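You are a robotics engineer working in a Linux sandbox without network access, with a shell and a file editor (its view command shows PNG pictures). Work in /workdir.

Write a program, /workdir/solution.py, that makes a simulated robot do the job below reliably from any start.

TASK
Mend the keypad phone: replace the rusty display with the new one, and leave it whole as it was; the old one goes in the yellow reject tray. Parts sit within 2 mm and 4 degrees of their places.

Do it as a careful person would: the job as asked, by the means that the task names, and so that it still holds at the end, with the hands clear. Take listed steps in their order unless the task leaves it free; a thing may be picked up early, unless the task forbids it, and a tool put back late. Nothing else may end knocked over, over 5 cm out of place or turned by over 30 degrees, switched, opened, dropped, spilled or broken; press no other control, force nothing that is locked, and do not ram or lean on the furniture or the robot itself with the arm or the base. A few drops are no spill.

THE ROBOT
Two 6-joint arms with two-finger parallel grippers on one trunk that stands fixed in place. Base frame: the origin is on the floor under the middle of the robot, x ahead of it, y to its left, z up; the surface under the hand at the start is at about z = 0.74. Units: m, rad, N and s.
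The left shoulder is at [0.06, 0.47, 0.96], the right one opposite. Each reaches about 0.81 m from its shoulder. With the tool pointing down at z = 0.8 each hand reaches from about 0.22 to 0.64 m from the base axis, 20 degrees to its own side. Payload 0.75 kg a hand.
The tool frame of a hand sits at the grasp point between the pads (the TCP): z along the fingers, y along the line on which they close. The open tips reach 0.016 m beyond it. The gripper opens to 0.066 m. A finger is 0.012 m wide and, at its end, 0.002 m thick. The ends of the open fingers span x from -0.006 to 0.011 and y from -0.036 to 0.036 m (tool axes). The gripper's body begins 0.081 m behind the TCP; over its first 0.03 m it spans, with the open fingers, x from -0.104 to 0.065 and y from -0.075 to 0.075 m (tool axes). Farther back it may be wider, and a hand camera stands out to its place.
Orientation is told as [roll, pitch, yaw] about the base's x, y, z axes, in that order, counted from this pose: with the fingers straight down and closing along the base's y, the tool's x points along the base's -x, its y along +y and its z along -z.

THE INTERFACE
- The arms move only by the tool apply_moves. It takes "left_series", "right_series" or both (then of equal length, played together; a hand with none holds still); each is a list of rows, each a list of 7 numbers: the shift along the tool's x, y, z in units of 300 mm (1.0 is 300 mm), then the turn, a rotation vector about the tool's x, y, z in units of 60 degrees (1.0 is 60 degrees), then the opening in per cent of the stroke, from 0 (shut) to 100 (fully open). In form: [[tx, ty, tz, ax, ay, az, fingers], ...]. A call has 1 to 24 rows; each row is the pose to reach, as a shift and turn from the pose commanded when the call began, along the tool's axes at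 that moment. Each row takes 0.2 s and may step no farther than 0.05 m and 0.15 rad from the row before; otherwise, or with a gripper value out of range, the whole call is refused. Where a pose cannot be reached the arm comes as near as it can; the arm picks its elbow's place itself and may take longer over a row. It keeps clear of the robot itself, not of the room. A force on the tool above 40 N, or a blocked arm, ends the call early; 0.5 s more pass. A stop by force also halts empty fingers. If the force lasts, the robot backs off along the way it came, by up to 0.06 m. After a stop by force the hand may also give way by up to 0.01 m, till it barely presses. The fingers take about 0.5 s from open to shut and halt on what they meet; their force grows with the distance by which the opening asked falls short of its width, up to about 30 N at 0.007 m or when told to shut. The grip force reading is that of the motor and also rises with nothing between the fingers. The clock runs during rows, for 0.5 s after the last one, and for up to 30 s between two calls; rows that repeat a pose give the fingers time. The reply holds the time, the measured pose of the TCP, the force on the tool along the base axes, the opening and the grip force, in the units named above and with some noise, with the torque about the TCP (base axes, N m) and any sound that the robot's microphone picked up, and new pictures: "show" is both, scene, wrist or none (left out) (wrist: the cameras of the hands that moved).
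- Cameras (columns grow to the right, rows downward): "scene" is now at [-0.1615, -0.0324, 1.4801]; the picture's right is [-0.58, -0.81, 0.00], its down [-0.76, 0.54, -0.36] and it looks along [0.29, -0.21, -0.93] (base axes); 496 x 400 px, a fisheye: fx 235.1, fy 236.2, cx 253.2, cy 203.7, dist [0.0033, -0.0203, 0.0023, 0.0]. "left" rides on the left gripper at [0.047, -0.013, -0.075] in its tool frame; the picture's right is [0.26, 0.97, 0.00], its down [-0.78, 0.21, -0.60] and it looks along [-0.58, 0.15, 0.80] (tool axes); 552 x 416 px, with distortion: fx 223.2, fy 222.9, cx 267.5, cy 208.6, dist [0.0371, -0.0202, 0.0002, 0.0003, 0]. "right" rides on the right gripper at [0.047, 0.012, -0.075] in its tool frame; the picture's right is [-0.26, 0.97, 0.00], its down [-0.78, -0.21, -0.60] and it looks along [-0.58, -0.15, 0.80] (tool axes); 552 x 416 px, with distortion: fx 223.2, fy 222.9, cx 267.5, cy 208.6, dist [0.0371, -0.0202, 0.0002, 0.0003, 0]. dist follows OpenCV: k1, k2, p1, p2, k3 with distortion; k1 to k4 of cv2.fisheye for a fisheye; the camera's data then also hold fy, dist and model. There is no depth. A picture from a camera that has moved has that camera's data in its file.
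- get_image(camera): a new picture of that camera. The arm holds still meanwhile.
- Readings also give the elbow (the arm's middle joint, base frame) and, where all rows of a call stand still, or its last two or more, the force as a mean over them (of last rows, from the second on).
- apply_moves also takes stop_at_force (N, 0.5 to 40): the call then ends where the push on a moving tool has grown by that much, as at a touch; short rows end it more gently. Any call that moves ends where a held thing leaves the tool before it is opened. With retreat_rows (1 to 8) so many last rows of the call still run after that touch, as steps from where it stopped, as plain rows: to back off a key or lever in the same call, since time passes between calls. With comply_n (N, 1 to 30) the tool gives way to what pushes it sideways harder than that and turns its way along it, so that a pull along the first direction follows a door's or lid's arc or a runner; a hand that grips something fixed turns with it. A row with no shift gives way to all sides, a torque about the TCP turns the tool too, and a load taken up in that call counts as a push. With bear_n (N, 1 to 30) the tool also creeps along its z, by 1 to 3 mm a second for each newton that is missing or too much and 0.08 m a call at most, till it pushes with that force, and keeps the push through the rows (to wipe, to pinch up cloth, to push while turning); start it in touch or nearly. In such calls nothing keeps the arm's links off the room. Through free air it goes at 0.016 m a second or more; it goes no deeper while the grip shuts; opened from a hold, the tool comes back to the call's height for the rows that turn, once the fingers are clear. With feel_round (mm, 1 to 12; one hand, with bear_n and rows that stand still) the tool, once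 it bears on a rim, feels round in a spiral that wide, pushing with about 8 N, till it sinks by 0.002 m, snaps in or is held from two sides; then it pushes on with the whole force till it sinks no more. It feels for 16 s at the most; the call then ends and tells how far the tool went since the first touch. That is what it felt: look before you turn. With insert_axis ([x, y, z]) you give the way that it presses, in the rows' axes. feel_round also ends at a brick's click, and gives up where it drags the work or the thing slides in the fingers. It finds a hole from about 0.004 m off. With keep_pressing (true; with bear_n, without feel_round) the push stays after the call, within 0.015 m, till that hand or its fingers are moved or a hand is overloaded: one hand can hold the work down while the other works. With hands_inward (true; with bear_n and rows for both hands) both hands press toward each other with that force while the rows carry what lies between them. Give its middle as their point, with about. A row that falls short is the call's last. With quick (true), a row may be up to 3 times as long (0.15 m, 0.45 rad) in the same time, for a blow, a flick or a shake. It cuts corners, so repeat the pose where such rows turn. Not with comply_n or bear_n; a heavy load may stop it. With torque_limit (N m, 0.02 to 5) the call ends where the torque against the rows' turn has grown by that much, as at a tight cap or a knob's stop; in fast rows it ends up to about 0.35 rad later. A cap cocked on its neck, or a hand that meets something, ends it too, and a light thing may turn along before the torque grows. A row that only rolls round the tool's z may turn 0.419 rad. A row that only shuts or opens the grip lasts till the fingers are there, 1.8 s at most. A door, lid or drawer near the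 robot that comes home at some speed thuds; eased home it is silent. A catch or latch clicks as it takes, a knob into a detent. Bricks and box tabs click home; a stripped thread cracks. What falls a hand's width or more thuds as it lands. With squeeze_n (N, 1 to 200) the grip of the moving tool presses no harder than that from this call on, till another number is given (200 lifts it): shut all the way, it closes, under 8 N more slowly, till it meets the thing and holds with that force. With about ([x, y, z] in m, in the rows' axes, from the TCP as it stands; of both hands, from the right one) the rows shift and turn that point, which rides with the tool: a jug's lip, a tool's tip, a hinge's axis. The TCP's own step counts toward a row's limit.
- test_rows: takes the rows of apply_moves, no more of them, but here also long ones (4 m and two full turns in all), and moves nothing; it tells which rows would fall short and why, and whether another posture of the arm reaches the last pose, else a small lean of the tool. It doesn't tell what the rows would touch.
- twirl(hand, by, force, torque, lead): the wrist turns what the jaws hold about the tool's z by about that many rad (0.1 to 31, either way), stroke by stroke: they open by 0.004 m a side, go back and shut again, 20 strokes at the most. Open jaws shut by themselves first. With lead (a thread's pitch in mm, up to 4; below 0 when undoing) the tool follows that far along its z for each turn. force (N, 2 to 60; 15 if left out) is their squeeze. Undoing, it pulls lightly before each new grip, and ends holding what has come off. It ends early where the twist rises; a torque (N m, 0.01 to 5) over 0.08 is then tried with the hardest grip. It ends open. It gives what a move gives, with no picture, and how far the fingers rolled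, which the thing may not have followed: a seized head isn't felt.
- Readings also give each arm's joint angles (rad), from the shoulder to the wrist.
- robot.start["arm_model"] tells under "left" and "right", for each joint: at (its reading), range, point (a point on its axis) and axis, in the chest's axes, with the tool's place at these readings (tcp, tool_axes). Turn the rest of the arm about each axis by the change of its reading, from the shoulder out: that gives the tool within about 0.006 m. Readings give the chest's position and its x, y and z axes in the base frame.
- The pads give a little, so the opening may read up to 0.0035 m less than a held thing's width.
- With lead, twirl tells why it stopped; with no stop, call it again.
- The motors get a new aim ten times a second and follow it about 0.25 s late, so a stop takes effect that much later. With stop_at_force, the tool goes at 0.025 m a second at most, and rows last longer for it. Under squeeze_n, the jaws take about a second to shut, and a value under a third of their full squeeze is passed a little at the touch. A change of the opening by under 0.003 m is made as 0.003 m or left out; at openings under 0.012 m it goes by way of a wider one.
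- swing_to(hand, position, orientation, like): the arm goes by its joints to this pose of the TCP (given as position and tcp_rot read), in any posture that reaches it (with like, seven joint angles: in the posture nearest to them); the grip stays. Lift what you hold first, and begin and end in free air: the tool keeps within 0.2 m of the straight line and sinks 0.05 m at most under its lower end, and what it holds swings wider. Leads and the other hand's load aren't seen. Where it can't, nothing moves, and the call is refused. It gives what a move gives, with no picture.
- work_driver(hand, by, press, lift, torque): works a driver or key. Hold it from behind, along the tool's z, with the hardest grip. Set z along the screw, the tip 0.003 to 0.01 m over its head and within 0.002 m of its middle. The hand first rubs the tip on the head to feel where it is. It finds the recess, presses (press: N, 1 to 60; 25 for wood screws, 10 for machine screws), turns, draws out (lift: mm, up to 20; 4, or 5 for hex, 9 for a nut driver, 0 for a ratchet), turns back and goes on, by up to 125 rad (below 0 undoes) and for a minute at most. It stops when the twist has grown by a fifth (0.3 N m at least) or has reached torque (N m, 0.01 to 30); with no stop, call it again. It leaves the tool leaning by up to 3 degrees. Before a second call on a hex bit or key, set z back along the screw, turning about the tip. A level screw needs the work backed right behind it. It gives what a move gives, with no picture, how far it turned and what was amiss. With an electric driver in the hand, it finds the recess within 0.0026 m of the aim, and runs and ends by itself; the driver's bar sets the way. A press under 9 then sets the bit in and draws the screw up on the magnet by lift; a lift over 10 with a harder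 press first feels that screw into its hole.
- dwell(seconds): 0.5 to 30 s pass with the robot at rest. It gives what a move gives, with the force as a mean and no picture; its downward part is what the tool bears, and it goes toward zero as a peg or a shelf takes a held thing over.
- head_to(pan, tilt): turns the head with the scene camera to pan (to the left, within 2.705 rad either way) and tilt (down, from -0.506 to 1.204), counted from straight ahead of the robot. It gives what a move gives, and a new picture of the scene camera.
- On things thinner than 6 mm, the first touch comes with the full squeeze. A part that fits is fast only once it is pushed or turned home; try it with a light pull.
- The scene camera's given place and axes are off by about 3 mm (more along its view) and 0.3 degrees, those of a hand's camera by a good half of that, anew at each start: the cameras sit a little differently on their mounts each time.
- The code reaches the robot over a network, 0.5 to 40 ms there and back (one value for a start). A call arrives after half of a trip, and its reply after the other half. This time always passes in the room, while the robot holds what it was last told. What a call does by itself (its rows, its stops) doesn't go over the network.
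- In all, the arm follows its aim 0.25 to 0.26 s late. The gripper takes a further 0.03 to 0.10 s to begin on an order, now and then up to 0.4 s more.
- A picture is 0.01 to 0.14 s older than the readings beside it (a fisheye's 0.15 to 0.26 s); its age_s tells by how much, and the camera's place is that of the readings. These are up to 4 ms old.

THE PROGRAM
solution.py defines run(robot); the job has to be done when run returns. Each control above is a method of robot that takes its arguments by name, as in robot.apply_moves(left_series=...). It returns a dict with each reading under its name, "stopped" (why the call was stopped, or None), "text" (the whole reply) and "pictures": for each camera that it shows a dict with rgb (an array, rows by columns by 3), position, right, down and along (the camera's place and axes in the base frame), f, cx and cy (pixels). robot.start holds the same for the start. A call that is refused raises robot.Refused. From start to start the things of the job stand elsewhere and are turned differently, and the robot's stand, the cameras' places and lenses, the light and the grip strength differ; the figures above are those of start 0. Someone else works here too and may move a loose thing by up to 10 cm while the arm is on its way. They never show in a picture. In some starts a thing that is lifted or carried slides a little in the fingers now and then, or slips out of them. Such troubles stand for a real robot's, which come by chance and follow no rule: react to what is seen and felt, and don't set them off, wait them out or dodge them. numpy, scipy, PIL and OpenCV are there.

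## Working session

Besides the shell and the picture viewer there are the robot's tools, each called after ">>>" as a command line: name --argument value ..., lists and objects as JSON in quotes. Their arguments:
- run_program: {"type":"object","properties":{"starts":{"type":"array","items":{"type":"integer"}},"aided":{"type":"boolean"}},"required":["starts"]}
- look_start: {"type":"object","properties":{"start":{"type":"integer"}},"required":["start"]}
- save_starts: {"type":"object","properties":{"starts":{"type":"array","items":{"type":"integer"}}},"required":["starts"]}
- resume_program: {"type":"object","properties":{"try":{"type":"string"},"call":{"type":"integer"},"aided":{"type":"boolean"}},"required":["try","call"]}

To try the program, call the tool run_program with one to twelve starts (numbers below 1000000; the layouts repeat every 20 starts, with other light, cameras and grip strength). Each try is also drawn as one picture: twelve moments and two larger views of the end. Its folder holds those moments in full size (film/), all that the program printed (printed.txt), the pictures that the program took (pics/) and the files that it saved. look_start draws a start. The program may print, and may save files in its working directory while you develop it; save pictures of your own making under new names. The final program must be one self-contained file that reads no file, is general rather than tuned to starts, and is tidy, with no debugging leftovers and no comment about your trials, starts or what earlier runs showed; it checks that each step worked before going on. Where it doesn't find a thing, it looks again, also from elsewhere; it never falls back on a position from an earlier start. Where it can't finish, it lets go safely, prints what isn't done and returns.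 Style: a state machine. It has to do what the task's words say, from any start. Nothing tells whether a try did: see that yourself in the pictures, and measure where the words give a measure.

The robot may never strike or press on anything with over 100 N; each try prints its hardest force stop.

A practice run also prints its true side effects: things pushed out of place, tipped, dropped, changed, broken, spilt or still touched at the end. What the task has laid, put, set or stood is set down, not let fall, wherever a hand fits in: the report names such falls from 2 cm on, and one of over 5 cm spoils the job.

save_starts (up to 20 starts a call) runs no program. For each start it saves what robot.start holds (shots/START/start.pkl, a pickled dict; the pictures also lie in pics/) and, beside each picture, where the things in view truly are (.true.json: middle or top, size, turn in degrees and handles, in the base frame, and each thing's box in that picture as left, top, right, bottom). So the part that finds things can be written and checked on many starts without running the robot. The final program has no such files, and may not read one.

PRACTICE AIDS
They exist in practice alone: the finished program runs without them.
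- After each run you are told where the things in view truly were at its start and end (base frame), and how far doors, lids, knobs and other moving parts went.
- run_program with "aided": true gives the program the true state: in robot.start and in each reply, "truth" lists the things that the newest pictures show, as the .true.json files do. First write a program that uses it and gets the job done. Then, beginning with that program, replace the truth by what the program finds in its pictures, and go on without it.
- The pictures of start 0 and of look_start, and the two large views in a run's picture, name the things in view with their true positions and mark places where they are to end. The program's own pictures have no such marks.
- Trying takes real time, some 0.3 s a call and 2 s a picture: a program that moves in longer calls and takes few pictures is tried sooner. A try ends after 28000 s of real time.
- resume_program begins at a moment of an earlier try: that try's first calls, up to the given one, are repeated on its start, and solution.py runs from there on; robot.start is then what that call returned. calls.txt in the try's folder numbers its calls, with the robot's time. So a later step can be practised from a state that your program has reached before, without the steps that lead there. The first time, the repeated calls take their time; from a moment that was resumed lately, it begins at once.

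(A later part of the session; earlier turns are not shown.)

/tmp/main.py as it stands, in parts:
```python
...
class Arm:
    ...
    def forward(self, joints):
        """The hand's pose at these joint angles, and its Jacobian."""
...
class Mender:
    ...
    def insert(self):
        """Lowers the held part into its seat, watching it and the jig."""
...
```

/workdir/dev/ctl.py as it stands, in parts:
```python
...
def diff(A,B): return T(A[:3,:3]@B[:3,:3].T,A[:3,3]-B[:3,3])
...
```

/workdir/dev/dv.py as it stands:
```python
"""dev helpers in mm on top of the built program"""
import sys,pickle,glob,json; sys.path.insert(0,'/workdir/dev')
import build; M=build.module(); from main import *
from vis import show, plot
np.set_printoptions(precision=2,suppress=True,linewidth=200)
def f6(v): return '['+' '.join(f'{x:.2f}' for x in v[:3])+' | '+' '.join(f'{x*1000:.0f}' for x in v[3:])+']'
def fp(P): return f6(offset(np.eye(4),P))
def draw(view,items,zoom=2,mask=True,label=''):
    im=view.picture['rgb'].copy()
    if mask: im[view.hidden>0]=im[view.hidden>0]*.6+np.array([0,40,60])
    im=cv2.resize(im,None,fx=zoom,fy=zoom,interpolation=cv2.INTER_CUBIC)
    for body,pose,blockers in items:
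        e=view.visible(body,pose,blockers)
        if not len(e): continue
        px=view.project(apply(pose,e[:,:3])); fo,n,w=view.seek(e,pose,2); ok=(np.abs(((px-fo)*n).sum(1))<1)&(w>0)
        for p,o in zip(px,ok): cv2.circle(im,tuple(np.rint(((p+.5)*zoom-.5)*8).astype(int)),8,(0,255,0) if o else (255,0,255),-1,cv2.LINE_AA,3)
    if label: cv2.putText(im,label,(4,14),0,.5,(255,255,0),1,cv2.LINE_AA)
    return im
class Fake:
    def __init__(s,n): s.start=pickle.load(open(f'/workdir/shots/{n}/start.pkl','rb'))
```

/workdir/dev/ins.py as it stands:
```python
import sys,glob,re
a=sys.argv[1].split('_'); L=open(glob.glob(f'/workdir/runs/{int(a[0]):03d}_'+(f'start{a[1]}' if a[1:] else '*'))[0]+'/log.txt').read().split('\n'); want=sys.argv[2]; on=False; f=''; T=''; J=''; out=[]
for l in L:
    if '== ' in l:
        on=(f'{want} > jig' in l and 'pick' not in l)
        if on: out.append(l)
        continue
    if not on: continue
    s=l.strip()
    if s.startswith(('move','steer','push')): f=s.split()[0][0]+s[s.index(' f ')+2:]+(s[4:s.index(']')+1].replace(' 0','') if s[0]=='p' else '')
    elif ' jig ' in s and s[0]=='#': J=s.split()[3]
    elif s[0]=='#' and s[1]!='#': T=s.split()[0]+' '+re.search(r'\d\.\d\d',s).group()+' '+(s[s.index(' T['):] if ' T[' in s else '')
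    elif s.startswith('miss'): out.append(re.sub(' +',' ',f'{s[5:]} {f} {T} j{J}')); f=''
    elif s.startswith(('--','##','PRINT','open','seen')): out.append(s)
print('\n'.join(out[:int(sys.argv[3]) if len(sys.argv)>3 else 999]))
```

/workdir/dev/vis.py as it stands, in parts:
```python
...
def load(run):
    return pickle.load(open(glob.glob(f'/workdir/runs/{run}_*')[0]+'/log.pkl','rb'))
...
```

```bash
cd /workdir; sed -i 's/    if not on: continue/    if not on or not l.strip(): continue/' dev/ins.py; cat > /tmp/a.py <<'E'
import sys; sys.path.insert(0,'/workdir/dev')
from ov import *
X=[];O=[];Rr=[]
for st in (0,9):
    A=Arm(Fake(st),'right'); mot=pickle.load(open(f'runs/023_start{st}/mot.pkl','rb'))
    for side,q,j,f,who in mot:
        if side!='right' or who!='drive' or len(q)<4 or abs(f[2])>3: continue
        way=np.sign(q[-2]-q[-3]); big=np.abs(q[-2]-q[-3])
        if big[[1,2,4]].min()<4e-4: continue
        r=j-(q[-1]+SAG-way*FRICTION); P,J=A.forward(q[-1]); X.append(np.r_[r*1000,way,big*1000]); Rr.append(J@r*[1,1,1,1000,1000,1000]); O.append(Rotation.from_matrix(P[:3,:3]).as_rotvec()*1000)
X=np.array(X); Rr=np.array(Rr); O=np.array(O); print(len(X),'mean',X[:,:6].mean(0),'sd',X[:,:6].std(0)); print(np.corrcoef(X[:,[1,2,4]].T)); print('cart sd',Rr.std(0))
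for k in (1,2,4):
    for w in (-1,1):
        for lo,hi in ((0,3),(3,15),(15,200)):
            m=(X[:,6+k]==w)&(X[:,12+k]>lo)&(X[:,12+k]<=hi)
            if m.sum()>3: print(k,w,lo,m.sum(),f'{X[m,k].mean():.1f} {X[m,k].std():.1f}')
E
python3 /tmp/a.py
```

```text
199 mean [ 0.24 -1.36 -1.48 -0.15  1.33  0.3 ] sd [2.14 5.14 5.6  2.84 4.38 3.78]
[[ 1.   -0.12  0.2 ]
 [-0.12  1.   -0.68]
 [ 0.2  -0.68  1.  ]]
cart sd [1.5  1.18 2.42 4.1  5.76 2.9 ]
1 -1 0 5 -0.6 4.6
1 -1 3 48 -1.7 5.1
1 -1 15 42 -6.2 5.8
1 1 3 49 1.5 2.5
1 1 15 54 -0.0 3.5
2 -1 0 39 -6.7 2.6
2 -1 3 32 -3.6 4.8
2 -1 15 43 -0.2 6.2
2 1 0 47 1.3 3.2
2 1 3 22 1.6 6.8
2 1 15 16 -0.2 3.7
4 -1 3 55 1.1 4.1
4 -1 15 38 0.7 4.6
4 1 0 4 8.1 2.6
4 1 3 35 2.8 3.4
4 1 15 66 0.7 4.5
```

```bash
cd /workdir; cat > /tmp/a.py <<'E'
import sys; sys.path.insert(0,'/workdir/dev')
from ov import *
W={k:[] for k in range(6)}; C={k:[] for k in range(6)}; N={k:[] for k in range(6)}
for d in glob.glob('runs/023_start*'):
    mot=pickle.load(open(d+'/mot.pkl','rb')); last={}
    for (s0,q0,j0,f0,w0),(s,q,j,f,who) in zip(mot,mot[1:]):
        if who!='steer' or s!=s0 or f[2]>2.5: last={}; continue
        for k in range(6):
            dj=(j-j0)[k]*1000; lag=(j-q[-1])[k]*1000; da=(q[-1]-q0[-1])[k]*1000
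            if abs(dj)>1.0:
                if k in last:
                    if last[k][0]*dj<0: W[k].append(((last[k][1]-lag)*np.sign(dj),abs(dj)))
                    else: C[k].append(((last[k][1]-lag)*np.sign(dj),abs(dj)))
                last[k]=(np.sign(dj),lag)
            elif k in last: N[k].append(((last[k][1]-lag)*last[k][0],dj))
for k in range(6):
    w=np.array(W[k]).reshape(-1,2); c=np.array(C[k]).reshape(-1,2); n=np.array(N[k]).reshape(-1,2)
    print(k,'band',len(w),np.percentile(w[:,0],[10,50,90]) if len(w) else '','same way',len(c),np.percentile(c[:,0],[5,25,50,75,95]) if len(c) else '','stuck beyond edge',np.sort(n[:,0])[-6:])
mot=pickle.load(open('runs/023_start9/mot.pkl','rb'))
idx=[i for i,m in enumerate(mot) if m[4]=='steer'][-24:-4]
for i in idx: print((mot[i][1][-1]-mot[i-1][1][-1])[[0,1,2,4]]*1000,(mot[i][2]-mot[i-1][2])[[0,1,2,4]]*1000,(mot[i][2]-mot[i][1][-1])[[0,1,2,4]]*1000)
E
python3 /tmp/a.py
```

```text
0 band 14 [-1.51  4.03  5.41] same way 7 [-2.75 -2.28 -1.99 -1.03 -0.54] stuck beyond edge [1.1  1.31 1.31 1.47 2.32 3.04]
1 band 6 [-4.97  0.77 17.29] same way 97 [-3.75 -1.44 -0.09  0.94  2.64] stuck beyond edge [ 4.74  4.86  6.01 10.92 24.13 25.39]
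2 band 42 [-6.48 -0.28 14.  ] same way 63 [-14.77  -2.99  -1.78  -0.35   2.22] stuck beyond edge [ 2.75  3.06  3.28  8.16 10.36 19.99]
3 band 31 [-2.88 -1.37 -1.02] same way 7 [-1.9  -1.73 -1.4  -0.05  3.01] stuck beyond edge [1.58 1.64 1.66 3.06 3.14 7.87]
4 band 46 [-2.35  3.98  9.55] same way 78 [-4.89 -1.93 -0.46  1.22  4.18] stuck beyond edge [2.6  2.97 2.99 4.09 5.62 8.2 ]
5 band 33 [-3.57 -1.83  2.  ] same way 22 [-5.37 -2.64 -1.8  -1.02  0.66] stuck beyond edge [2.65 2.89 3.08 4.92 6.8  9.1 ]
[ 0.01  1.36  2.88 -4.23] [-0.15  1.76 -1.32 -2.65] [1.82 5.95 8.38 7.34]
[  0.16 -16.17  24.49  -8.31] [ -0.55  -1.27   8.09 -11.22] [ 1.1  20.86 -8.01  4.44]
[ -0.2    4.3    7.64 -11.91] [-0.46 -3.3   6.91 -9.98] [ 0.84 13.26 -8.74  6.37]
[ -0.66  11.11 -20.45   9.34] [ -1.68  13.5  -11.95   2.63] [-0.48  2.62  8.95 -2.86]
[ 6.66 -5.12 -0.1   5.04] [ 2.28 -1.04  0.31  1.57] [-4.86  6.7   9.37 -6.33]
[-3.18 -4.44  0.02  4.51] [ 0.43  0.24 -0.27  5.07] [-1.25 11.39  9.07 -5.76]
[ -0.14   5.96 -25.02  19.04] [ -1.25   6.59 -19.48  17.35] [ 1.86  5.3  11.83 -1.78]
[  5.21  -5.3   20.2  -15.09] [ 0.58 -0.47  9.1  -8.06] [-2.76 10.12  0.74  5.26]
[ 0.87  0.41  3.36 -3.79] [ 0.01  0.96  0.3  -1.83] [-3.62 10.67 -2.32  7.21]
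[ 0.41  3.76 -0.53 -3.25] [ 0.07 -0.02  2.04 -4.81] [-3.96  6.89  0.25  5.65]
[ 0.51  3.48 -9.02  5.51] [ 1.17  0.58  1.38 -0.8 ] [-3.31  3.99 10.64 -0.66]
[-2.89  5.34 -1.17 -4.04] [-0.41  4.6   1.13 -1.92] [-0.82  3.25 12.95  1.47]
[-0.4   2.38 -2.1  -0.26] [ 0.2   2.33 -0.59  0.23] [-0.22  3.21 14.47  1.95]
[ 0.33  1.97 -2.64  0.65] [ 0.02  4.2  -5.81  1.6 ] [-0.52  5.44 11.3   2.9 ]
[-0.53  1.82  0.99 -2.78] [-0.97  3.74 -1.51 -0.55] [-0.96  7.36  8.8   5.13]
[ 0.15  2.51 -0.05 -2.46] [-0.07  0.78 -1.05  0.27] [-1.18  5.63  7.79  7.86]
[ 0.65  3.38  0.13 -3.53] [ 0.25  2.58 -1.94 -0.48] [-1.57  4.83  5.72 10.92]
[ 0.28  3.02  2.35 -5.38] [ 0.31  2.31  0.64 -2.97] [-1.54  4.12  4.01 13.34]
[ 0.38  3.74  1.02 -4.77] [ 0.34  6.11  2.68 -8.88] [-1.59  6.48  5.68  9.23]
[ 0.18 -6.83 14.98 -8.15] [ 0.08  1.31  4.11 -8.44] [-1.68 14.62 -5.19  8.93]
```

```bash
cd /workdir; cat > /tmp/a.py <<'E'
import sys; sys.path.insert(0,'/workdir/dev')
from ov import *
P=1/np.linspace(1/25,1/1.2,40000); ims=[]
for st in (0,9):
    mot=[m for m in pickle.load(open(f'runs/023_start{st}/mot.pkl','rb')) if m[0]=='right']
    J=np.array([m[2] for m in mot])*1000; A=np.array([m[1][-1] for m in mot])*1000; d=np.diff(J,axis=0); J=J[1:]; A=A[1:]
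    for k in range(6):
        o=[]
        for w in (1,-1):
            m=d[:,k]*w>1.5; s=np.abs(np.exp(2j*np.pi*J[m,k][:,None]/P).sum(0))/np.sqrt(m.sum()); o.append(f'n{m.sum()} P={P[s.argmax()]:.3f} {s.max():.1f}')
        r=(J-A)[:,k]; r=np.clip(r-np.median(r),-12,12); s=np.abs((r[:,None]*np.exp(2j*np.pi*A[:,k][:,None]/P)).sum(0))/norm(r)
        print(st,k,o,f'resid P={P[s.argmax()]:.3f} {s.max():.1f}')
E
python3 /tmp/a.py
```

```text
0 0 ['n37 P=1.265 2.8', 'n36 P=2.098 2.6'] resid P=23.046 3.7
0 1 ['n96 P=1.513 2.5', 'n56 P=3.035 3.6'] resid P=1.311 2.8
0 2 ['n73 P=2.265 2.7', 'n67 P=1.244 2.6'] resid P=6.981 3.3
0 3 ['n56 P=20.802 3.1', 'n50 P=21.763 2.5'] resid P=23.651 4.2
0 4 ['n76 P=1.515 3.0', 'n92 P=1.382 3.0'] resid P=6.932 2.9
0 5 ['n64 P=1.602 3.3', 'n68 P=23.269 3.0'] resid P=15.229 3.6
9 0 ['n53 P=1.675 2.8', 'n39 P=1.465 3.0'] resid P=15.664 2.7
9 1 ['n136 P=2.320 2.5', 'n70 P=7.004 2.8'] resid P=2.044 2.9
9 2 ['n81 P=3.529 3.3', 'n108 P=1.217 2.5'] resid P=24.658 3.0
9 3 ['n63 P=24.360 2.8', 'n69 P=24.266 3.3'] resid P=17.995 3.8
9 4 ['n104 P=1.341 3.1', 'n136 P=2.210 3.1'] resid P=2.209 2.5
9 5 ['n85 P=1.998 2.9', 'n88 P=18.376 2.8'] resid P=10.680 4.6
```

```bash
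cd /workdir; grep -n -A40 "== pick rusty" runs/023_start1/log.txt | grep -v "jig ok" | cut -c1-125 | sed -n 10,32p; grep -A14 "== pick cover" runs/023_start1/log.txt | head -0;  awk '/== pick cover/,/== lay/' runs/023_start1/log.txt | tail -9 | cut -c1-130; python3 dev/ov.py 23_1 187 189 193
```

```text
255-    #189 rusty display ok 0.93/187 n1 [505.58 -59.92 769.57 | 12 1 -25] T[506 -60] z769 y0 t0
257-  steer [-0.25 -1.22 -0.24 | 8 -10 -2] f [1.5 0.6 4.7]
258-    #191 rusty display ok 0.94/187 n1 [505.61 -59.92 769.55 | 12 1 -25] T[506 -60] z769 y0 t0
260-  steer [-0.02 -0.89 -0.31 | 9 -14 -0] f [0.6 0.3 5.7]
261-    #193 rusty display ok 0.94/187 n1 [505.75 -59.81 769.64 | 12 1 -25] T[506 -60] z769 y0 t0
263-  seen rusty display pick [-0.90 0.16 0.68 | -1 -1 2]
264-  open 0 -> 36.7 [509.54 -66.24 772.68 | 9 -411 -38] f [-2.3 -5.   0.8]
265-    #195 rusty display NO 0.24/159 n3 [502.22 -59.65 767.99 | 26 -17 -16] T[508 -67] z774 y0 t3
266-PRINT rusty display to reject tray: the rusty display is not where it was
267-#195 == recover rusty display > reject tray
268-#195 == finish rusty display > reject tray
269-  move [-1.32 0.02 -3.07 | -4 6 3] f [ 0.1  0.3 -2. ]
270-PRINT not done: rusty display to reject tray
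271-PRINT not done: new display to jig
272-PRINT not done: board to jig
273-PRINT not done: chassis to jig
274-PRINT not done: battery to jig
275-PRINT not done: cover to jig
  steer [0.03 0.67 -0.06 | -16 14 1] f [-2.8 -3.9 -0.5]
  seen cover pick [0.10 0.24 -0.33 | 8 4 2]
  open 0 -> 49.2 [467.31 -59.74 775.75 | -14 18 -30] f [1.5 0.9 3.3]
    #40 cover ok 1.00/146 n1 [485.22 -60.12 769.96 | 7 1 -31] T[485 -60] z770 y0 t0
  -- lift
   ## heard: pop, pop
  move [0.90 1.09 0.89 | 2 -1 -3] f [ 3.8  4.3 -0.9]
  move [-0.86 -1.28 -3.52 | -1 1 -0] f [ 5.6  6.1 -0.8]
#42 == lay cover > rails
```

```bash
cd /workdir && ls -la . src dev && wc -l src/* dev/*.py && cat src/a_base.py src/b_shapes.py
```

```text
.:
total 44
drwxr-xr-x  8 agent agent 4096 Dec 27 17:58 .
drwxr-xr-x 22 root  root  4096 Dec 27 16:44 ..
drwxr-xr-x  3 agent agent 4096 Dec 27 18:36 dev
-rw-r--r--  1 agent agent  897 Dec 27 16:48 lay.py
drwxr-xr-x  2 agent agent 4096 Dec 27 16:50 pics
drwxr-xr-x 26 agent agent 4096 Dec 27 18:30 runs
drwxr-xr-x 22 agent agent 4096 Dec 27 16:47 shots
-rw-r--r--  1 agent agent   89 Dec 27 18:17 solution.py
drwxr-xr-x  2 agent agent 4096 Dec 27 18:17 src
drwxr-xr-x  3 agent agent 4096 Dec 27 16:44 start0
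-rw-r--r--  1 agent agent  773 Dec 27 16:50 tile.py

dev:
total 80
drwxr-xr-x 3 agent agent 4096 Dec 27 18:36 .
drwxr-xr-x 8 agent agent 4096 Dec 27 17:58 ..
drwxr-xr-x 2 agent agent 4096 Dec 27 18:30 __pycache__
-rw-r--r-- 1 agent agent 2174 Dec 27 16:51 base.py
-rw-r--r-- 1 agent agent  340 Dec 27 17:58 build.py
-rw-r--r-- 1 agent agent 4588 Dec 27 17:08 cal1.py
-rw-r--r-- 1 agent agent 2510 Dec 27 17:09 cal2.py
-rw-r--r-- 1 agent agent 3652 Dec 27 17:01 ctl.py
-rw-r--r-- 1 agent agent 1189 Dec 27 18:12 dv.py
-rw-r--r-- 1 agent agent  384 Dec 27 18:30 ed.py
-rw-r--r-- 1 agent agent 3533 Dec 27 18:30 hook.py
-rw-r--r-- 1 agent agent  969 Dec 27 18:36 ins.py
-rw-r--r-- 1 agent agent 1181 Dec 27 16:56 kin.py
-rw-r--r-- 1 agent agent 1604 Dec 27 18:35 ov.py
-rw-r--r-- 1 agent agent 1761 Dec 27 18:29 resid.py
-rw-r--r-- 1 agent agent 6971 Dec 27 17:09 trk.py
-rw-r--r-- 1 agent agent 3798 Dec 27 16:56 vis.py
-rw-r--r-- 1 agent agent  683 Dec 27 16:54 x1.py

src:
total 64
drwxr-xr-x 2 agent agent  4096 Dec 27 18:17 .
drwxr-xr-x 8 agent agent  4096 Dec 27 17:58 ..
-rw-r--r-- 1 agent agent  2804 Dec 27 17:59 a_base.py
-rw-r--r-- 1 agent agent  5385 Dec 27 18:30 b_shapes.py
-rw-r--r-- 1 agent agent  8745 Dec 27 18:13 c_view.py
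-rw-r--r-- 1 agent agent 10433 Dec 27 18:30 d_arm.py
-rw-r--r-- 1 agent agent  4059 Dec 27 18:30 e_things.py
-rw-r--r-- 1 agent agent 14547 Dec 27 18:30 f_mender.py
   84 src/a_base.py
  109 src/b_shapes.py
  157 src/c_view.py
  202 src/d_arm.py
   85 src/e_things.py
  363 src/f_mender.py
   41 dev/base.py
    6 dev/build.py
   58 dev/cal1.py
   43 dev/cal2.py
   54 dev/ctl.py
   20 dev/dv.py
    8 dev/ed.py
   61 dev/hook.py
   15 dev/ins.py
   22 dev/kin.py
   24 dev/ov.py
   25 dev/resid.py
  109 dev/trk.py
   60 dev/vis.py
   16 dev/x1.py
 1562 total
"""Mends the keypad phone: its rusty display is swapped for the new one.

Cover, battery, chassis and board are lifted out and laid on the rails, the rusty
display goes into the reject tray, and the new display and the four parts go back in.
Every thing is located by fitting a model of its edges to the hand cameras' pictures.

Lengths are in mm and angles in rad. A pose is a 4 x 4 matrix. A thing's own frame sits
at the middle of its underside, x along the phone toward its lens, z up. A hand's frame
sits between its fingertips, with the base's axes when the fingers point down.
"""
from collections import namedtuple
from itertools import product

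import cv2
import numpy as np
from numpy.linalg import inv, norm, solve
from scipy.ndimage import gaussian_filter1d
from scipy.spatial.transform import Rotation

TABLE = 740.0                   # height of the table top


class Trouble(Exception):
    """A step did not work out; it may be tried again."""


# ---------------------------------------------------------------- geometry

def rigid(rotation, position):
    pose = np.eye(4)
    pose[:3, :3], pose[:3, 3] = rotation, position
    return pose


def frame(x=0.0, y=0.0, z=0.0, roll=0.0, pitch=0.0, yaw=0.0):
    return rigid(Rotation.from_euler("xyz", [roll, pitch, yaw]).as_matrix(), [x, y, z])


def from_axes(axes, position):
    """The pose with these roughly orthogonal axes, at a position given in metres."""
    u, _, v = np.linalg.svd(np.transpose(axes))
    return rigid(u @ v, 1000 * np.array(position))


def twist(vector):
    """The pose that shifts by vector[:3] and turns by the rotation vector vector[3:]."""
    return rigid(Rotation.from_rotvec(vector[3:]).as_matrix(), vector[:3])


def offset(origin, pose):
    """Shift and turn that lead from origin to pose, in origin's axes."""
    change = inv(origin) @ pose
    return np.r_[change[:3, 3], Rotation.from_matrix(change[:3, :3]).as_rotvec()]


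def error(pose, goal):
    """Shift and turn that lead from pose to goal, in the base's axes."""
    turn = Rotation.from_matrix(goal[:3, :3] @ pose[:3, :3].T)
    return np.r_[goal[:3, 3] - pose[:3, 3], turn.as_rotvec()]


def apply(pose, points):
    return np.asarray(points) @ pose[:3, :3].T + pose[:3, 3]


def heading(pose):
    return np.arctan2(pose[1, 0], pose[0, 0])


def slope(pose):
    return np.arccos(np.clip(pose[2, 2], -1, 1))


def flat(pose, z):
    """The level pose at height z with the place and heading of this one."""
    return frame(pose[0, 3], pose[1, 3], z, yaw=heading(pose))


def spread(shift, tilt, turn=None, rise=None):
    """Covariance of a pose from its standard deviations."""
    rise = shift if rise is None else rise
    turn = tilt if turn is None else turn
    return np.diag(np.square([shift, shift, rise, tilt, tilt, turn]))


# ---------------------------------------------------------------- what things look like

# An edge is told by the mix of red, green and blue that is stronger on its inner side.
BRIGHT, DARK, PALE, RED, NOT_RED, GREEN, BLUE, ORANGE, YELLOW, GREY = range(10)
MIXES = np.array([(.33, .34, .33), (-.33, -.34, -.33), (0, .2, .8), (1, -.5, -.5),
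                  (-1, .5, .5), (-.8, 1, -.2), (-1, 0, 1), (1, 0, -1), (.5, .5, -1),
                  (-.9, -.3, .6)], np.float32)

# Columns of a table of edge points. FACING is 1 where the point only shows if the side
# face beside it is turned to the camera, -1 where it only shows if it is not, else 0.
POINT, TANGENT, OUTWARD, COLOUR, FACING = slice(0, 3), slice(3, 6), slice(6, 9), 9, 10

# edges: the table of edge points; solids: boxes (x0, x1, y0, y1, z0, z1) that hide things
Shape = namedtuple("Shape", "edges solids")


def line(start, end, outward, colour, pace=2.0, facing=0):
    start, run = np.array(start, float), np.subtract(end, start)
    count = max(1, round(norm(run) / pace))
    points = start + np.outer((np.arange(count) + 0.5) / count, run)
    return np.c_[points, np.tile(np.r_[run / norm(run), outward, colour, facing], (count, 1))]


def ring(x, y, z, radius, colour, count=12):
    angles = (np.arange(count) + 0.5) * 2 * np.pi / count
    outward = np.c_[np.cos(angles), np.sin(angles), np.zeros(count)]
    return np.c_[[x, y, z] + radius * outward, np.cross([0, 0, 1], outward), outward,
                 np.tile([colour, 0], (count, 1))]


def patch(x0, x1, half, z, colour, corner=1.0, sides="near far left right", **options):
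    """The rim of a level rectangle that reaches from -half to half in y."""
    rims = {"near": ((x0, corner - half, z), (x0, half - corner, z), (-1, 0, 0)),
            "far": ((x1, corner - half, z), (x1, half - corner, z), (1, 0, 0)),
            "left": ((x0 + corner, half, z), (x1 - corner, half, z), (0, 1, 0)),
            "right": ((x0 + corner, -half, z), (x1 - corner, -half, z), (0, -1, 0))}
    return np.vstack([line(*rims[side], colour, **options) for side in sides.split()])


def slab(length, width, height, colour, corner, pace):
    """The outline of an upright box: the foot of its seen faces, the top of the others."""
    return np.vstack([patch(-length / 2, length / 2, width / 2, z, colour, corner,
                            pace=pace, facing=facing) for z, facing in ((0, 1), (height, -1))])


def shape(edges, solids=()):
    return Shape(np.vstack(edges), np.reshape(solids, (-1, 6)).astype(float))


# The jig with the phone's front shell and keypad in it; its frame sits on the table.
JIG = shape(
    [slab(176, 84, 6.5, DARK, 7, 2.5),
     patch(-69.3, -58.4, 17, 29.1, ORANGE), patch(58.4, 69.3, 17, 29.1, ORANGE),
     *(ring(x, y, 6.5, 3.35, BRIGHT) for x in (-76.4, 76.4) for y in (-32.2, 32.2)),
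     patch(-46.4, -6.2, 19.1, 32.9, BRIGHT, 4),
     *(ring(-26.24 + 7.01 * i, 12.03 * j, 32.9, 1.43, DARK, 4)
       for i in range(-2, 3) for j in (-1, 0, 1))],
    [(-57, 57, -24, 24, 26, 29.5), (-69, 69, -16.8, 16.8, 7, 28), (70, 96, -9, 9, 18, 38)])
RAILS = shape([slab(150, 250, 4, GREY, 10, 4)])
TRAY = shape([slab(90, 110, 22, YELLOW, 10, 3)])

COVER = shape(
    [slab(116, 50, 15.5, RED, 5, 2), ring(38.4, 0, 15.5, 5.56, NOT_RED, 24)],
    [(-57.5, 57.5, -24.5, 24.5, 0, 15)])
BATTERY = shape(
    [patch(-26.5, 18.2, 17, 5.1, BLUE, sides="near left right"),
     patch(18.2, 26.5, 17, 5.1, ORANGE), patch(-22.1, -13.8, 9.2, 5.1, BRIGHT)],
    [(-26, 26, -16.5, 16.5, 0, 4.8)])
CHASSIS = shape(
    [patch(-56, 56, 23, 5, PALE, 4), patch(-23, -8.8, 15.1, 5, BRIGHT),
     ring(38.5, 0, 9.15, 4.3, DARK, 24)[np.r_[0:5, 19:24]],
     patch(16, 28.9, 9, 7.8, DARK, 3, sides="far", pace=1)],
    [(-55.5, 55.5, -22.5, 22.5, 0.5, 4.5)])
BOARD = shape(
    [patch(-54, -3, 21, 1, GREEN, sides="near left right"),
     patch(27, 54, 21, 1, GREEN, sides="far left right"),
     patch(-2.4, 25.8, 20.2, 3, PALE), patch(-30.6, -14.4, 13.1, 2.4, ORANGE)],
    [(-53.5, 53.5, -20.5, 20.5, 0, 0.7), (-1.5, 25, -20, 20, 1, 2.7)])
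DISPLAY = shape(
    [patch(-23, 23, 19, 4, PALE, facing=-1), patch(-21.7, 21.7, 17.7, 4, DARK),
     patch(-22, -5.4, 7.94, 4, ORANGE, sides="far left right", pace=1.3),
     patch(-13.25, -8.1, 5, 4.2, DARK, pace=1.3)],
    [(-22.5, 22.5, -18.5, 18.5, 0, 3.5)])


def finger_lines(width, side):
    """Tip corners of a finger, and how its near and far outlines run up from them."""
    y = side * width / 2
    return (np.array([-4.67, y + side * 3.89, 0]), np.array([-6.36, side * 11.71, 30]),
            np.array([4.67, y, 0]), np.array([11.0, side * 3.07, 30]))


def finger_hull(width, side):
    """Points whose hull covers a finger as the hand's camera sees it."""
    near, near_run, far, far_run = finger_lines(width, side)
    return [near, far, near + 1.2 * near_run, far + 2.5 * far_run,
            near + (-15, side * 45, 58), near + (-12, side * 110, 58), far + (30, side * 90, 55)]


def fingers(width):
    edges = []
    for side in (-1, 1):
        near, near_run, far, far_run = finger_lines(width, side)
        edges += [line(far - (1.2, 0, 0), far - (8.2, 0, 0), (0, -side, -1), DARK, 0.9),
                  line(near + 0.08 * near_run, near + near_run, (-1, 0, 0), DARK, 1.5),
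                  line(far + 0.08 * far_run, far + far_run, (1, -side, 0), DARK, 1.5)]
    return shape(edges)
```

```bash
cd /workdir && cat src/c_view.py src/d_arm.py
```

```text
# ---------------------------------------------------------------- seeing

# score: the share of the edge points in view that were found; count: how many were in view
Fit = namedtuple("Fit", "pose cov score count")


class View:
    """One picture and the pose of the camera that took it."""

    def __init__(self, picture, pose):
        self.picture, self.pose = picture, pose
        rgb = picture["rgb"].astype(np.float32)
        self.rgb = rgb * (150 / max(np.percentile(rgb, 75), 40))
        self.hidden = np.zeros(rgb.shape[:2], np.uint8)

    def project(self, points):
        """Pixel coordinates of points in the base frame."""
        picture, k = self.picture, self.picture["dist"]
        local = apply(inv(self.pose), points)
        xy = local[..., :2] / np.maximum(local[..., 2:], 1.0)
        r2 = np.sum(xy ** 2, axis=-1, keepdims=True) + 1e-12
        if picture["model"] == "fisheye":
            angle = np.arctan(np.sqrt(r2))
            xy = xy * angle * np.polyval([*k[::-1], 1], angle ** 2) / np.sqrt(r2)
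        else:
            r2, skew = np.minimum(r2, 3.0), np.array([k[3], k[2]])
            gain = np.polyval([k[4], k[1], k[0], 1], r2) + 2 * (xy @ skew)[..., None]
            xy = xy * gain + r2 * skew
        return xy * [picture["f"], picture["fy"]] + [picture["cx"], picture["cy"]]

    def hide(self, points):
        """Marks what lies behind the hull of these points as hidden."""
        hull = cv2.convexHull(np.clip(self.project(points), -3000, 3000).astype(np.int32))
        cv2.fillConvexPoly(self.hidden, hull, 1)
        cv2.polylines(self.hidden, [hull], True, 1, 9)

    def shows(self, pixels):
        rows, columns = self.hidden.shape
        inside = np.all((pixels > 3) & (pixels < [columns - 4, rows - 4]), axis=-1)
        u, v = np.moveaxis(np.clip(pixels, 0, [columns - 1, rows - 1]).astype(int), -1, 0)
        return inside & (self.hidden[v, u] == 0)

    def sample(self, pixels, blur=0.0):
        rgb = cv2.GaussianBlur(self.rgb, (0, 0), blur) if blur else self.rgb
        return cv2.remap(rgb, pixels.astype(np.float32), None, cv2.INTER_LINEAR,
                         borderMode=cv2.BORDER_REPLICATE)

    def visible(self, body, pose, blockers=()):
        """The edge points of a body that should show; blockers are (solids, pose) pairs."""
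        edges, eye = body.edges, self.pose[:3, 3]
        points = apply(pose, edges[:, POINT])
        toward = np.sum(edges[:, OUTWARD] * (apply(inv(pose), eye) - edges[:, POINT]), axis=1)
        keep = self.shows(self.project(points)) & (toward * edges[:, FACING] >= 0)
        for solids, place in [(body.solids, pose), *blockers]:
            local = apply(inv(place), points)
            ray = apply(inv(place), eye) - local + 1e-9
            for box in solids:
                ends = np.array([(box[0::2] - local) / ray, (box[1::2] - local) / ray])
                enter, leave = ends.min(axis=0).max(axis=1), ends.max(axis=0).min(axis=1)
                keep &= ~((enter < leave) & (leave > 0) & (enter < 1))
        return edges[keep]

    def seek(self, edges, pose, reach):
        """Seeks each edge point across its edge: where it is, the normal, and a weight."""
        pixels = self.project(apply(pose, edges[:, POINT]))
        along, out = (self.project(apply(pose, edges[:, POINT] + 0.1 * edges[:, way])) - pixels
                      for way in (TANGENT, OUTWARD))
        along /= norm(along, axis=1, keepdims=True) + 1e-9
        normal = along[:, ::-1] * [1, -1]
        normal *= np.sign(np.sum(normal * out, axis=1, keepdims=True))
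        steps = np.arange(-reach - 2, reach + 2.01, 0.5)
        across = pixels[:, None] + normal[:, None] * steps[:, None]
        profile = np.mean([self.sample(across + k * along[:, None]) for k in (-1.2, 0, 1.2)], 0)
        profile = np.einsum("nsc,nc->ns", profile, MIXES[edges[:, COLOUR].astype(int)])
        fall = -2 * gaussian_filter1d(profile, 1.4, axis=1, order=1, mode="nearest")
        before, here, after = fall[:, :-2], fall[:, 1:-1], fall[:, 2:]
        steps = steps[1:-1]
        peaks = (here >= before) & (here > after) & (here > 2.5) & (np.abs(steps) <= reach)
        merit = peaks * np.sqrt(np.abs(here)) * np.exp(-0.5 * (steps / (0.8 * reach)) ** 2)
        best = np.arange(len(edges)), merit.argmax(axis=1)
        bend = np.minimum(before[best] - 2 * here[best] + after[best], -1e-6)
        shift = steps[best[1]] + 0.5 * np.clip(0.5 * (before - after)[best] / bend, -0.5, 0.5)
        weight = (merit[best] > 0) * np.clip(here[best] / 12, 0.2, 1)
        return pixels + normal * shift[:, None], normal, weight

    def fit(self, body, guess, cov, blockers=(), reach=8.0):
        """The body's most likely pose, given a guess and its covariance (own axes)."""
        change, prior = np.zeros(6), inv(cov)
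        probes = np.diag([1e-3] * 3 + [1e-5] * 3)
        for reach in np.geomspace(reach, 2, 3 + int(reach / 3)):
            edges = self.visible(body, guess @ twist(change), blockers)
            if len(edges) < 15:
                return Fit(guess, cov, 0.0, len(edges))
            found, normal, weight = self.seek(edges, guess @ twist(change), reach)

            def misses(vector):
                pixels = self.project(apply(guess @ twist(vector), edges[:, POINT]))
                return np.sum((pixels - found) * normal, axis=1)

            miss = misses(change)
            jacobian = np.transpose([(misses(change + p) - miss) / p.sum() for p in probes])
            for scale in np.maximum(reach / np.arange(2, 6), 0.5):
                trust = weight / (1 + (miss / scale) ** 2) ** 2 / max(reach / 3, 1) ** 2
                information = jacobian.T @ (jacobian * trust[:, None]) + prior
                change = change - solve(information, jacobian.T @ (trust * miss) + prior @ change)
                miss = misses(change)
        score = np.mean((np.abs(miss) < 1) & (weight > 0))
        return Fit(guess @ twist(change), inv(information), score, len(edges))

    def from_above(self, centre, size, cell):
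        """The picture laid on the level plane through centre: colours, and where they hold."""
        steps = cell * np.arange(-size, size + 1)
        grid = np.stack(np.meshgrid(steps, steps, [0], indexing="ij"), axis=-1)[:, :, 0]
        pixels = self.project(grid + centre)
        per_cell = cell * self.picture["f"] / norm(self.pose[:3, 3] - centre)
        return self.sample(pixels, 0.4 * per_cell), self.shows(pixels)

    def sweep(self, body, guess, radius, cell, swing=np.pi, count=4):
        """Tries a level body at all places and headings round a guess; gives the best poses."""
        edges = body.edges[body.edges[:, FACING] <= 0]
        edges = edges[::1 + len(edges) // 80]
        top, extent = np.median(edges[:, 2]), norm(edges[:, :2], axis=1).max()
        inner, margin = int(radius / cell), int(extent / cell) + 2
        rgb, valid = self.from_above(guess[:3, 3] + [0, 0, top], inner + margin, cell)
        answers = {}
        for colour in set(edges[:, COLOUR]):
            fall = -np.array(np.gradient(rgb @ MIXES[int(colour)]))
            fall *= valid / (norm(fall, axis=0) + 3)
            for way in range(16):
                match = fall[0] * np.cos(way * np.pi / 8) + fall[1] * np.sin(way * np.pi / 8)
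                match = np.maximum(match, 0).astype(np.float32) ** 3
                answers[colour, way] = match + cv2.dilate(match, np.ones((3, 3), np.uint8))
        pace = min(1.5 * cell / extent, 0.15)
        yaws = heading(guess) + pace * np.arange(-int(swing / pace), int(swing / pace) + 1)
        size = 2 * inner + 1
        scores = np.zeros((len(yaws), size, size), np.float32)
        for score, yaw in zip(scores, yaws):
            turn = frame(yaw=yaw)
            cells = np.rint(apply(turn, edges[:, POINT])[:, :2] / cell).astype(int) + margin
            out = apply(turn, edges[:, OUTWARD])
            ways = np.rint(np.arctan2(out[:, 1], out[:, 0]) * 8 / np.pi).astype(int) % 16
            for (i, j), colour, way in zip(cells, edges[:, COLOUR], ways):
                score += answers[colour, way][i:i + size, j:j + size]
        found, near = [], int(0.3 * extent / cell) + 1
        for _ in range(count):
            k, i, j = np.unravel_index(scores.argmax(), scores.shape)
            x, y = guess[:2, 3] + cell * (np.array([i, j]) - inner)
            found.append((scores[k, i, j] / len(edges) / 2, frame(x, y, guess[2, 3], yaw=yaws[k])))
            alike = np.cos(yaws - yaws[k]) > 0
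            scores[alike, max(i - near, 0):i + near + 1, max(j - near, 0):j + near + 1] = 0
        return found


def camera_pose(picture):
    return from_axes([picture["right"], picture["down"], picture["along"]], picture["position"])


# ---------------------------------------------------------------- the arms

DOWN = np.diag([-1.0, 1.0, -1.0])               # the tool's axes at zero roll, pitch and yaw
TIPS = rigid(DOWN, (3.4, 0, 16))                # the hand's frame in the tool's
STROKE = 66.0
JOINTS = [0, 1, 3, 4, 5, 6]                     # the readings that belong to real joints
REACH = 588.0                                   # from shoulder to wrist, elbow still bent

# A joint comes to rest at its aim + SAG, less FRICTION in the direction that it moved.
SAG = np.array([0, 19.5, 8, 0, -1, 0]) / 1000
FRICTION = np.array([3.2, 15.5, 8, 3.5, 4, 3]) / 1000
SCATTER = np.array([1, 1.5, 1.5, 2, 1.5, 2]) / 1000             # of a joint that turns back
STIFFNESS = np.array([115, 262, 235, 70, 90, 12]) * 1000.0      # N mm per rad
# Errors of a pose that count alike when the hand is steered.
ALIKE = np.array([0.25, 0.25, 0.4, 0.012, 0.012, 0.01])
CUBE = np.array(list(product(np.linspace(-1, 1, 17), repeat=3)))


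class Arm:
    """One arm: its kinematics, moves that allow for sag and friction, and its camera."""

    def __init__(self, robot, side):
        self.robot, self.side = robot, side
        start, model = robot.start, robot.start["arm_model"][side]
        chest = from_axes(start["chest axes"], start["chest position"])
        axes = np.array(model["axis"])[JOINTS] @ chest[:3, :3].T
        self.axes = axes / norm(axes, axis=1, keepdims=True)
        self.points = apply(chest, 1000 * np.array(model["point"])[JOINTS])
        self.zero = np.array(model["at"])[JOINTS]
        self.limits = np.array(model["range"])[JOINTS]
        self.rest = chest @ from_axes(model["tool_axes"], model["tcp"]) @ TIPS
        self.trim = np.zeros(6)                 # true joint angles less the readings
        self.sag, self.friction, self.way = SAG.copy(), FRICTION.copy(), np.zeros(6)
        self.opening = STROKE
        self.read(start)
        self.aim = self.joints - self.sag
        self.told_mount = inv(self.pose) @ camera_pose(start["pictures"][side])
        self.mount, self.mount_cov = self.told_mount, spread(2.5, 0.004)

    def forward(self, joints):
        """The hand's pose at these joint angles, and its Jacobian."""
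        pose, axes, points = np.eye(4), [], []
        turns = Rotation.from_rotvec(self.axes * (joints - self.zero)[:, None]).as_matrix()
        for turn, axis, point in zip(turns, self.axes, self.points):
            axes.append(pose[:3, :3] @ axis)
            points.append(apply(pose, point))
            pose = pose @ rigid(turn, point - turn @ point)
        pose = pose @ self.rest
        return pose, np.vstack([np.cross(axes, pose[:3, 3] - points).T, np.transpose(axes)])

    def inverse(self, goal, joints):
        scale = np.array([1, 1, 1, 200, 200, 200])
        for _ in range(40):
            pose, jacobian = self.forward(joints)
            jacobian, miss = jacobian * scale[:, None], error(pose, goal) * scale
            if norm(miss) < 1e-3:
                break
            change = solve(jacobian.T @ jacobian + np.eye(6), jacobian.T @ miss)
            joints = joints + change / max(1, np.abs(change).max() / 0.4)
        return joints

    def reaches(self, pose):
        wrist = apply(pose @ inv(self.rest), self.points[4])
        roll = np.arctan2(*(wrist - self.points[0])[1::-1]) - heading(pose)
        return 250 < norm(wrist - self.points[1]) < REACH and np.cos(roll) > np.cos(2.8)

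    def distance(self, pose):
        return norm(pose[:2, 3] - self.points[0, :2])

    @property
    def pose(self):
        return self.forward(self.joints + self.trim)[0]

    def read(self, reply):
        def own(name):
            return np.array(reply[f"{self.side}_{name}"])

        turn = Rotation.from_euler("xyz", own("tcp_rot")).as_matrix() @ DOWN
        self.joints = self.inverse(rigid(turn, 1000 * own("position")) @ TIPS,
                                   own("joint angles")[JOINTS])
        self.width, self.force, self.reply = 1000 * own("width"), own("force"), reply

    def picture(self):
        picture = self.robot.get_image(camera=self.side)["pictures"][self.side]
        self.joints = self.inverse(camera_pose(picture) @ inv(self.told_mount), self.joints)
        return View(picture, self.pose @ self.mount)

    def view(self):
        """A new picture, with the fingers marked as hiding what is behind them."""
        view = self.picture()
        for side in (-1, 1):
            view.hide(apply(self.pose, finger_hull(self.width, side)))
        return view

    def find_fingers(self):
        """Learns how the camera sits on the hand from where it sees the open fingers."""
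        view = self.picture()
        fits = [view.fit(fingers(self.width), self.pose @ frame(*shift), self.mount_cov)
                for shift in product((-2, 0, 2), (-2, 0, 2), (0,))]
        best = max(fits, key=lambda fit: fit.score)
        if best.score > 0.6:
            self.mount = inv(best.pose) @ view.pose
        return best.score > 0.6

    def level(self, seen, height):
        """Trims the joints by a thing known to lie level at this height; gives its pose."""
        hand = self.pose
        true = flat(seen, height) @ inv(seen) @ hand
        true[:2, 3] = hand[:2, 3]
        self.trim = self.inverse(true, self.joints + self.trim) - self.joints
        return true @ inv(hand) @ seen

    def swing(self, goal):
        """A move through free air that also makes the motors' aims known again."""
        self.sag, self.way = SAG.copy(), np.zeros(6)
        self.aim = self.inverse(goal, self.joints + self.trim) - self.trim - self.sag
        tool = self.forward(self.aim)[0] @ inv(TIPS)
        self.read(self.robot.swing_to(
            hand=self.side, position=(tool[:3, 3] / 1000).tolist(),
            orientation=Rotation.from_matrix(tool[:3, :3] @ DOWN).as_euler("xyz").tolist()))

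    def send(self, aims, **options):
        """Gives the motors these aims, one a row."""
        for first in range(0, len(aims), 24):
            origin = self.forward(self.aim)[0] @ inv(TIPS)
            rows = [offset(origin, self.forward(aim)[0] @ inv(TIPS)) / np.repeat([300, np.pi / 3], 3)
                    for aim in aims[first:first + 24]]
            series = [[*row.tolist(), float(100 * self.opening / STROKE)] for row in rows]
            self.read(self.robot.apply_moves(**{f"{self.side}_series": series}, **options))
            self.aim = aims[first:first + 24][-1]
            if self.reply["stopped"]:
                self.aim, self.sag = self.joints, SAG.copy()
                raise Trouble(f"the {self.side} arm stopped: {self.reply['stopped']}")

    def drive(self, path, learn=0.5):
        """Leads the joints' readings along a path; learns from where they end."""
        at, aims, moved = self.joints, [], np.zeros(6, bool)
        for joints in path:
            moves = np.abs(joints - at) > 3e-4
            self.way = np.where(moves, np.sign(joints - at), self.way)
            moved |= moves
            lead = self.way * self.friction * np.where(moved, 1, 0.3) - self.sag
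            if not aims:
                aims.append(at + lead - 0.15 * self.way * self.friction)
            at = np.where(moves, joints, at)
            aims.append(at + lead)
        self.send(aims + aims[-1:])
        short = learn * moved * np.clip(at - self.joints, -0.012, 0.012)
        self.sag -= short
        self.friction = np.clip(self.friction + 0.2 * self.way * short,
                                0.6 * FRICTION, 1.5 * FRICTION)

    def move(self, *goals, pace=20.0):
        """Straight moves from goal to goal, pace mm a row."""
        joints, path = self.joints + self.trim, []
        for start, goal in zip((self.pose, *goals), goals):
            change = error(start, goal)
            if abs(joints[5] - change[5]) > np.pi:              # the wrist rolls the long way
                change[3:] *= 1 - 2 * np.pi / norm(change[3:])
            count = int(max(norm(change[:3]) / pace, norm(change[3:]) / 0.08)) + 1
            for share in np.arange(1, count + 1) / count:
                turn = Rotation.from_rotvec(share * change[3:]).as_matrix()
                pose = rigid(turn @ start[:3, :3], start[:3, 3] + share * change[:3])
                joints = self.inverse(pose, joints)
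                path.append(joints - self.trim)
        if np.any((path < self.limits[:, 0]) | (path > self.limits[:, 1])) \
                or np.min(path, axis=0)[2] < 0.2:
            raise Trouble(f"the {self.side} arm does not reach that far")
        self.drive(path, 0.7)

    def steer(self, goal, learn=0.6):
        """A small step. The aim is only shifted, as its turns come out too coarse."""
        pose, jacobian = self.forward(self.joints + self.trim)
        aim, aim_jacobian = self.forward(self.aim)
        shift, before = np.zeros(3), self.joints
        for size in (10, 2.5, 0.5):
            shifts = shift + size * CUBE
            rest = self.aim + shifts @ inv(aim_jacobian)[:, :3].T + self.sag
            moves = np.clip(before, rest - self.friction, rest + self.friction) - before
            cost = norm((moves @ jacobian.T - error(pose, goal)) / ALIKE, axis=1) ** 2
            cost += (moves * self.way < 0) @ norm(jacobian * SCATTER / ALIKE[:, None], axis=0) ** 2
            best = np.argmin(cost + 0.05 * norm(shifts, axis=1) ** 2)
            shift = shifts[best]
        self.send([self.inverse(frame(*shift) @ aim, self.aim)] * 2)
        moved = np.abs(self.joints - before) > 4e-4
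        self.way = np.where(moved, np.sign(self.joints - before), self.way)
        slack = self.joints - self.aim - self.sag
        expected = np.where(moved, -self.way * self.friction,
                            np.clip(slack, -self.friction, self.friction))
        self.sag += learn * np.clip(slack - expected, -0.005, 0.005)

    def push(self, force, torque=(0, 0, 0)):
        """Bears with this force and torque (base axes) on whatever holds the hand back."""
        load = self.forward(self.joints + self.trim)[1].T @ np.r_[force, torque] / STIFFNESS
        self.way = np.sign(load)
        self.send([self.joints - SAG + load + np.clip(3 * load, -FRICTION, FRICTION)] * 2)

    def set_opening(self, opening):
        """Sets the fingers, with the joints bearing on nothing."""
        self.opening, self.way = min(opening, STROKE), np.zeros(6)
        self.send([self.joints - self.sag] * 4)
```

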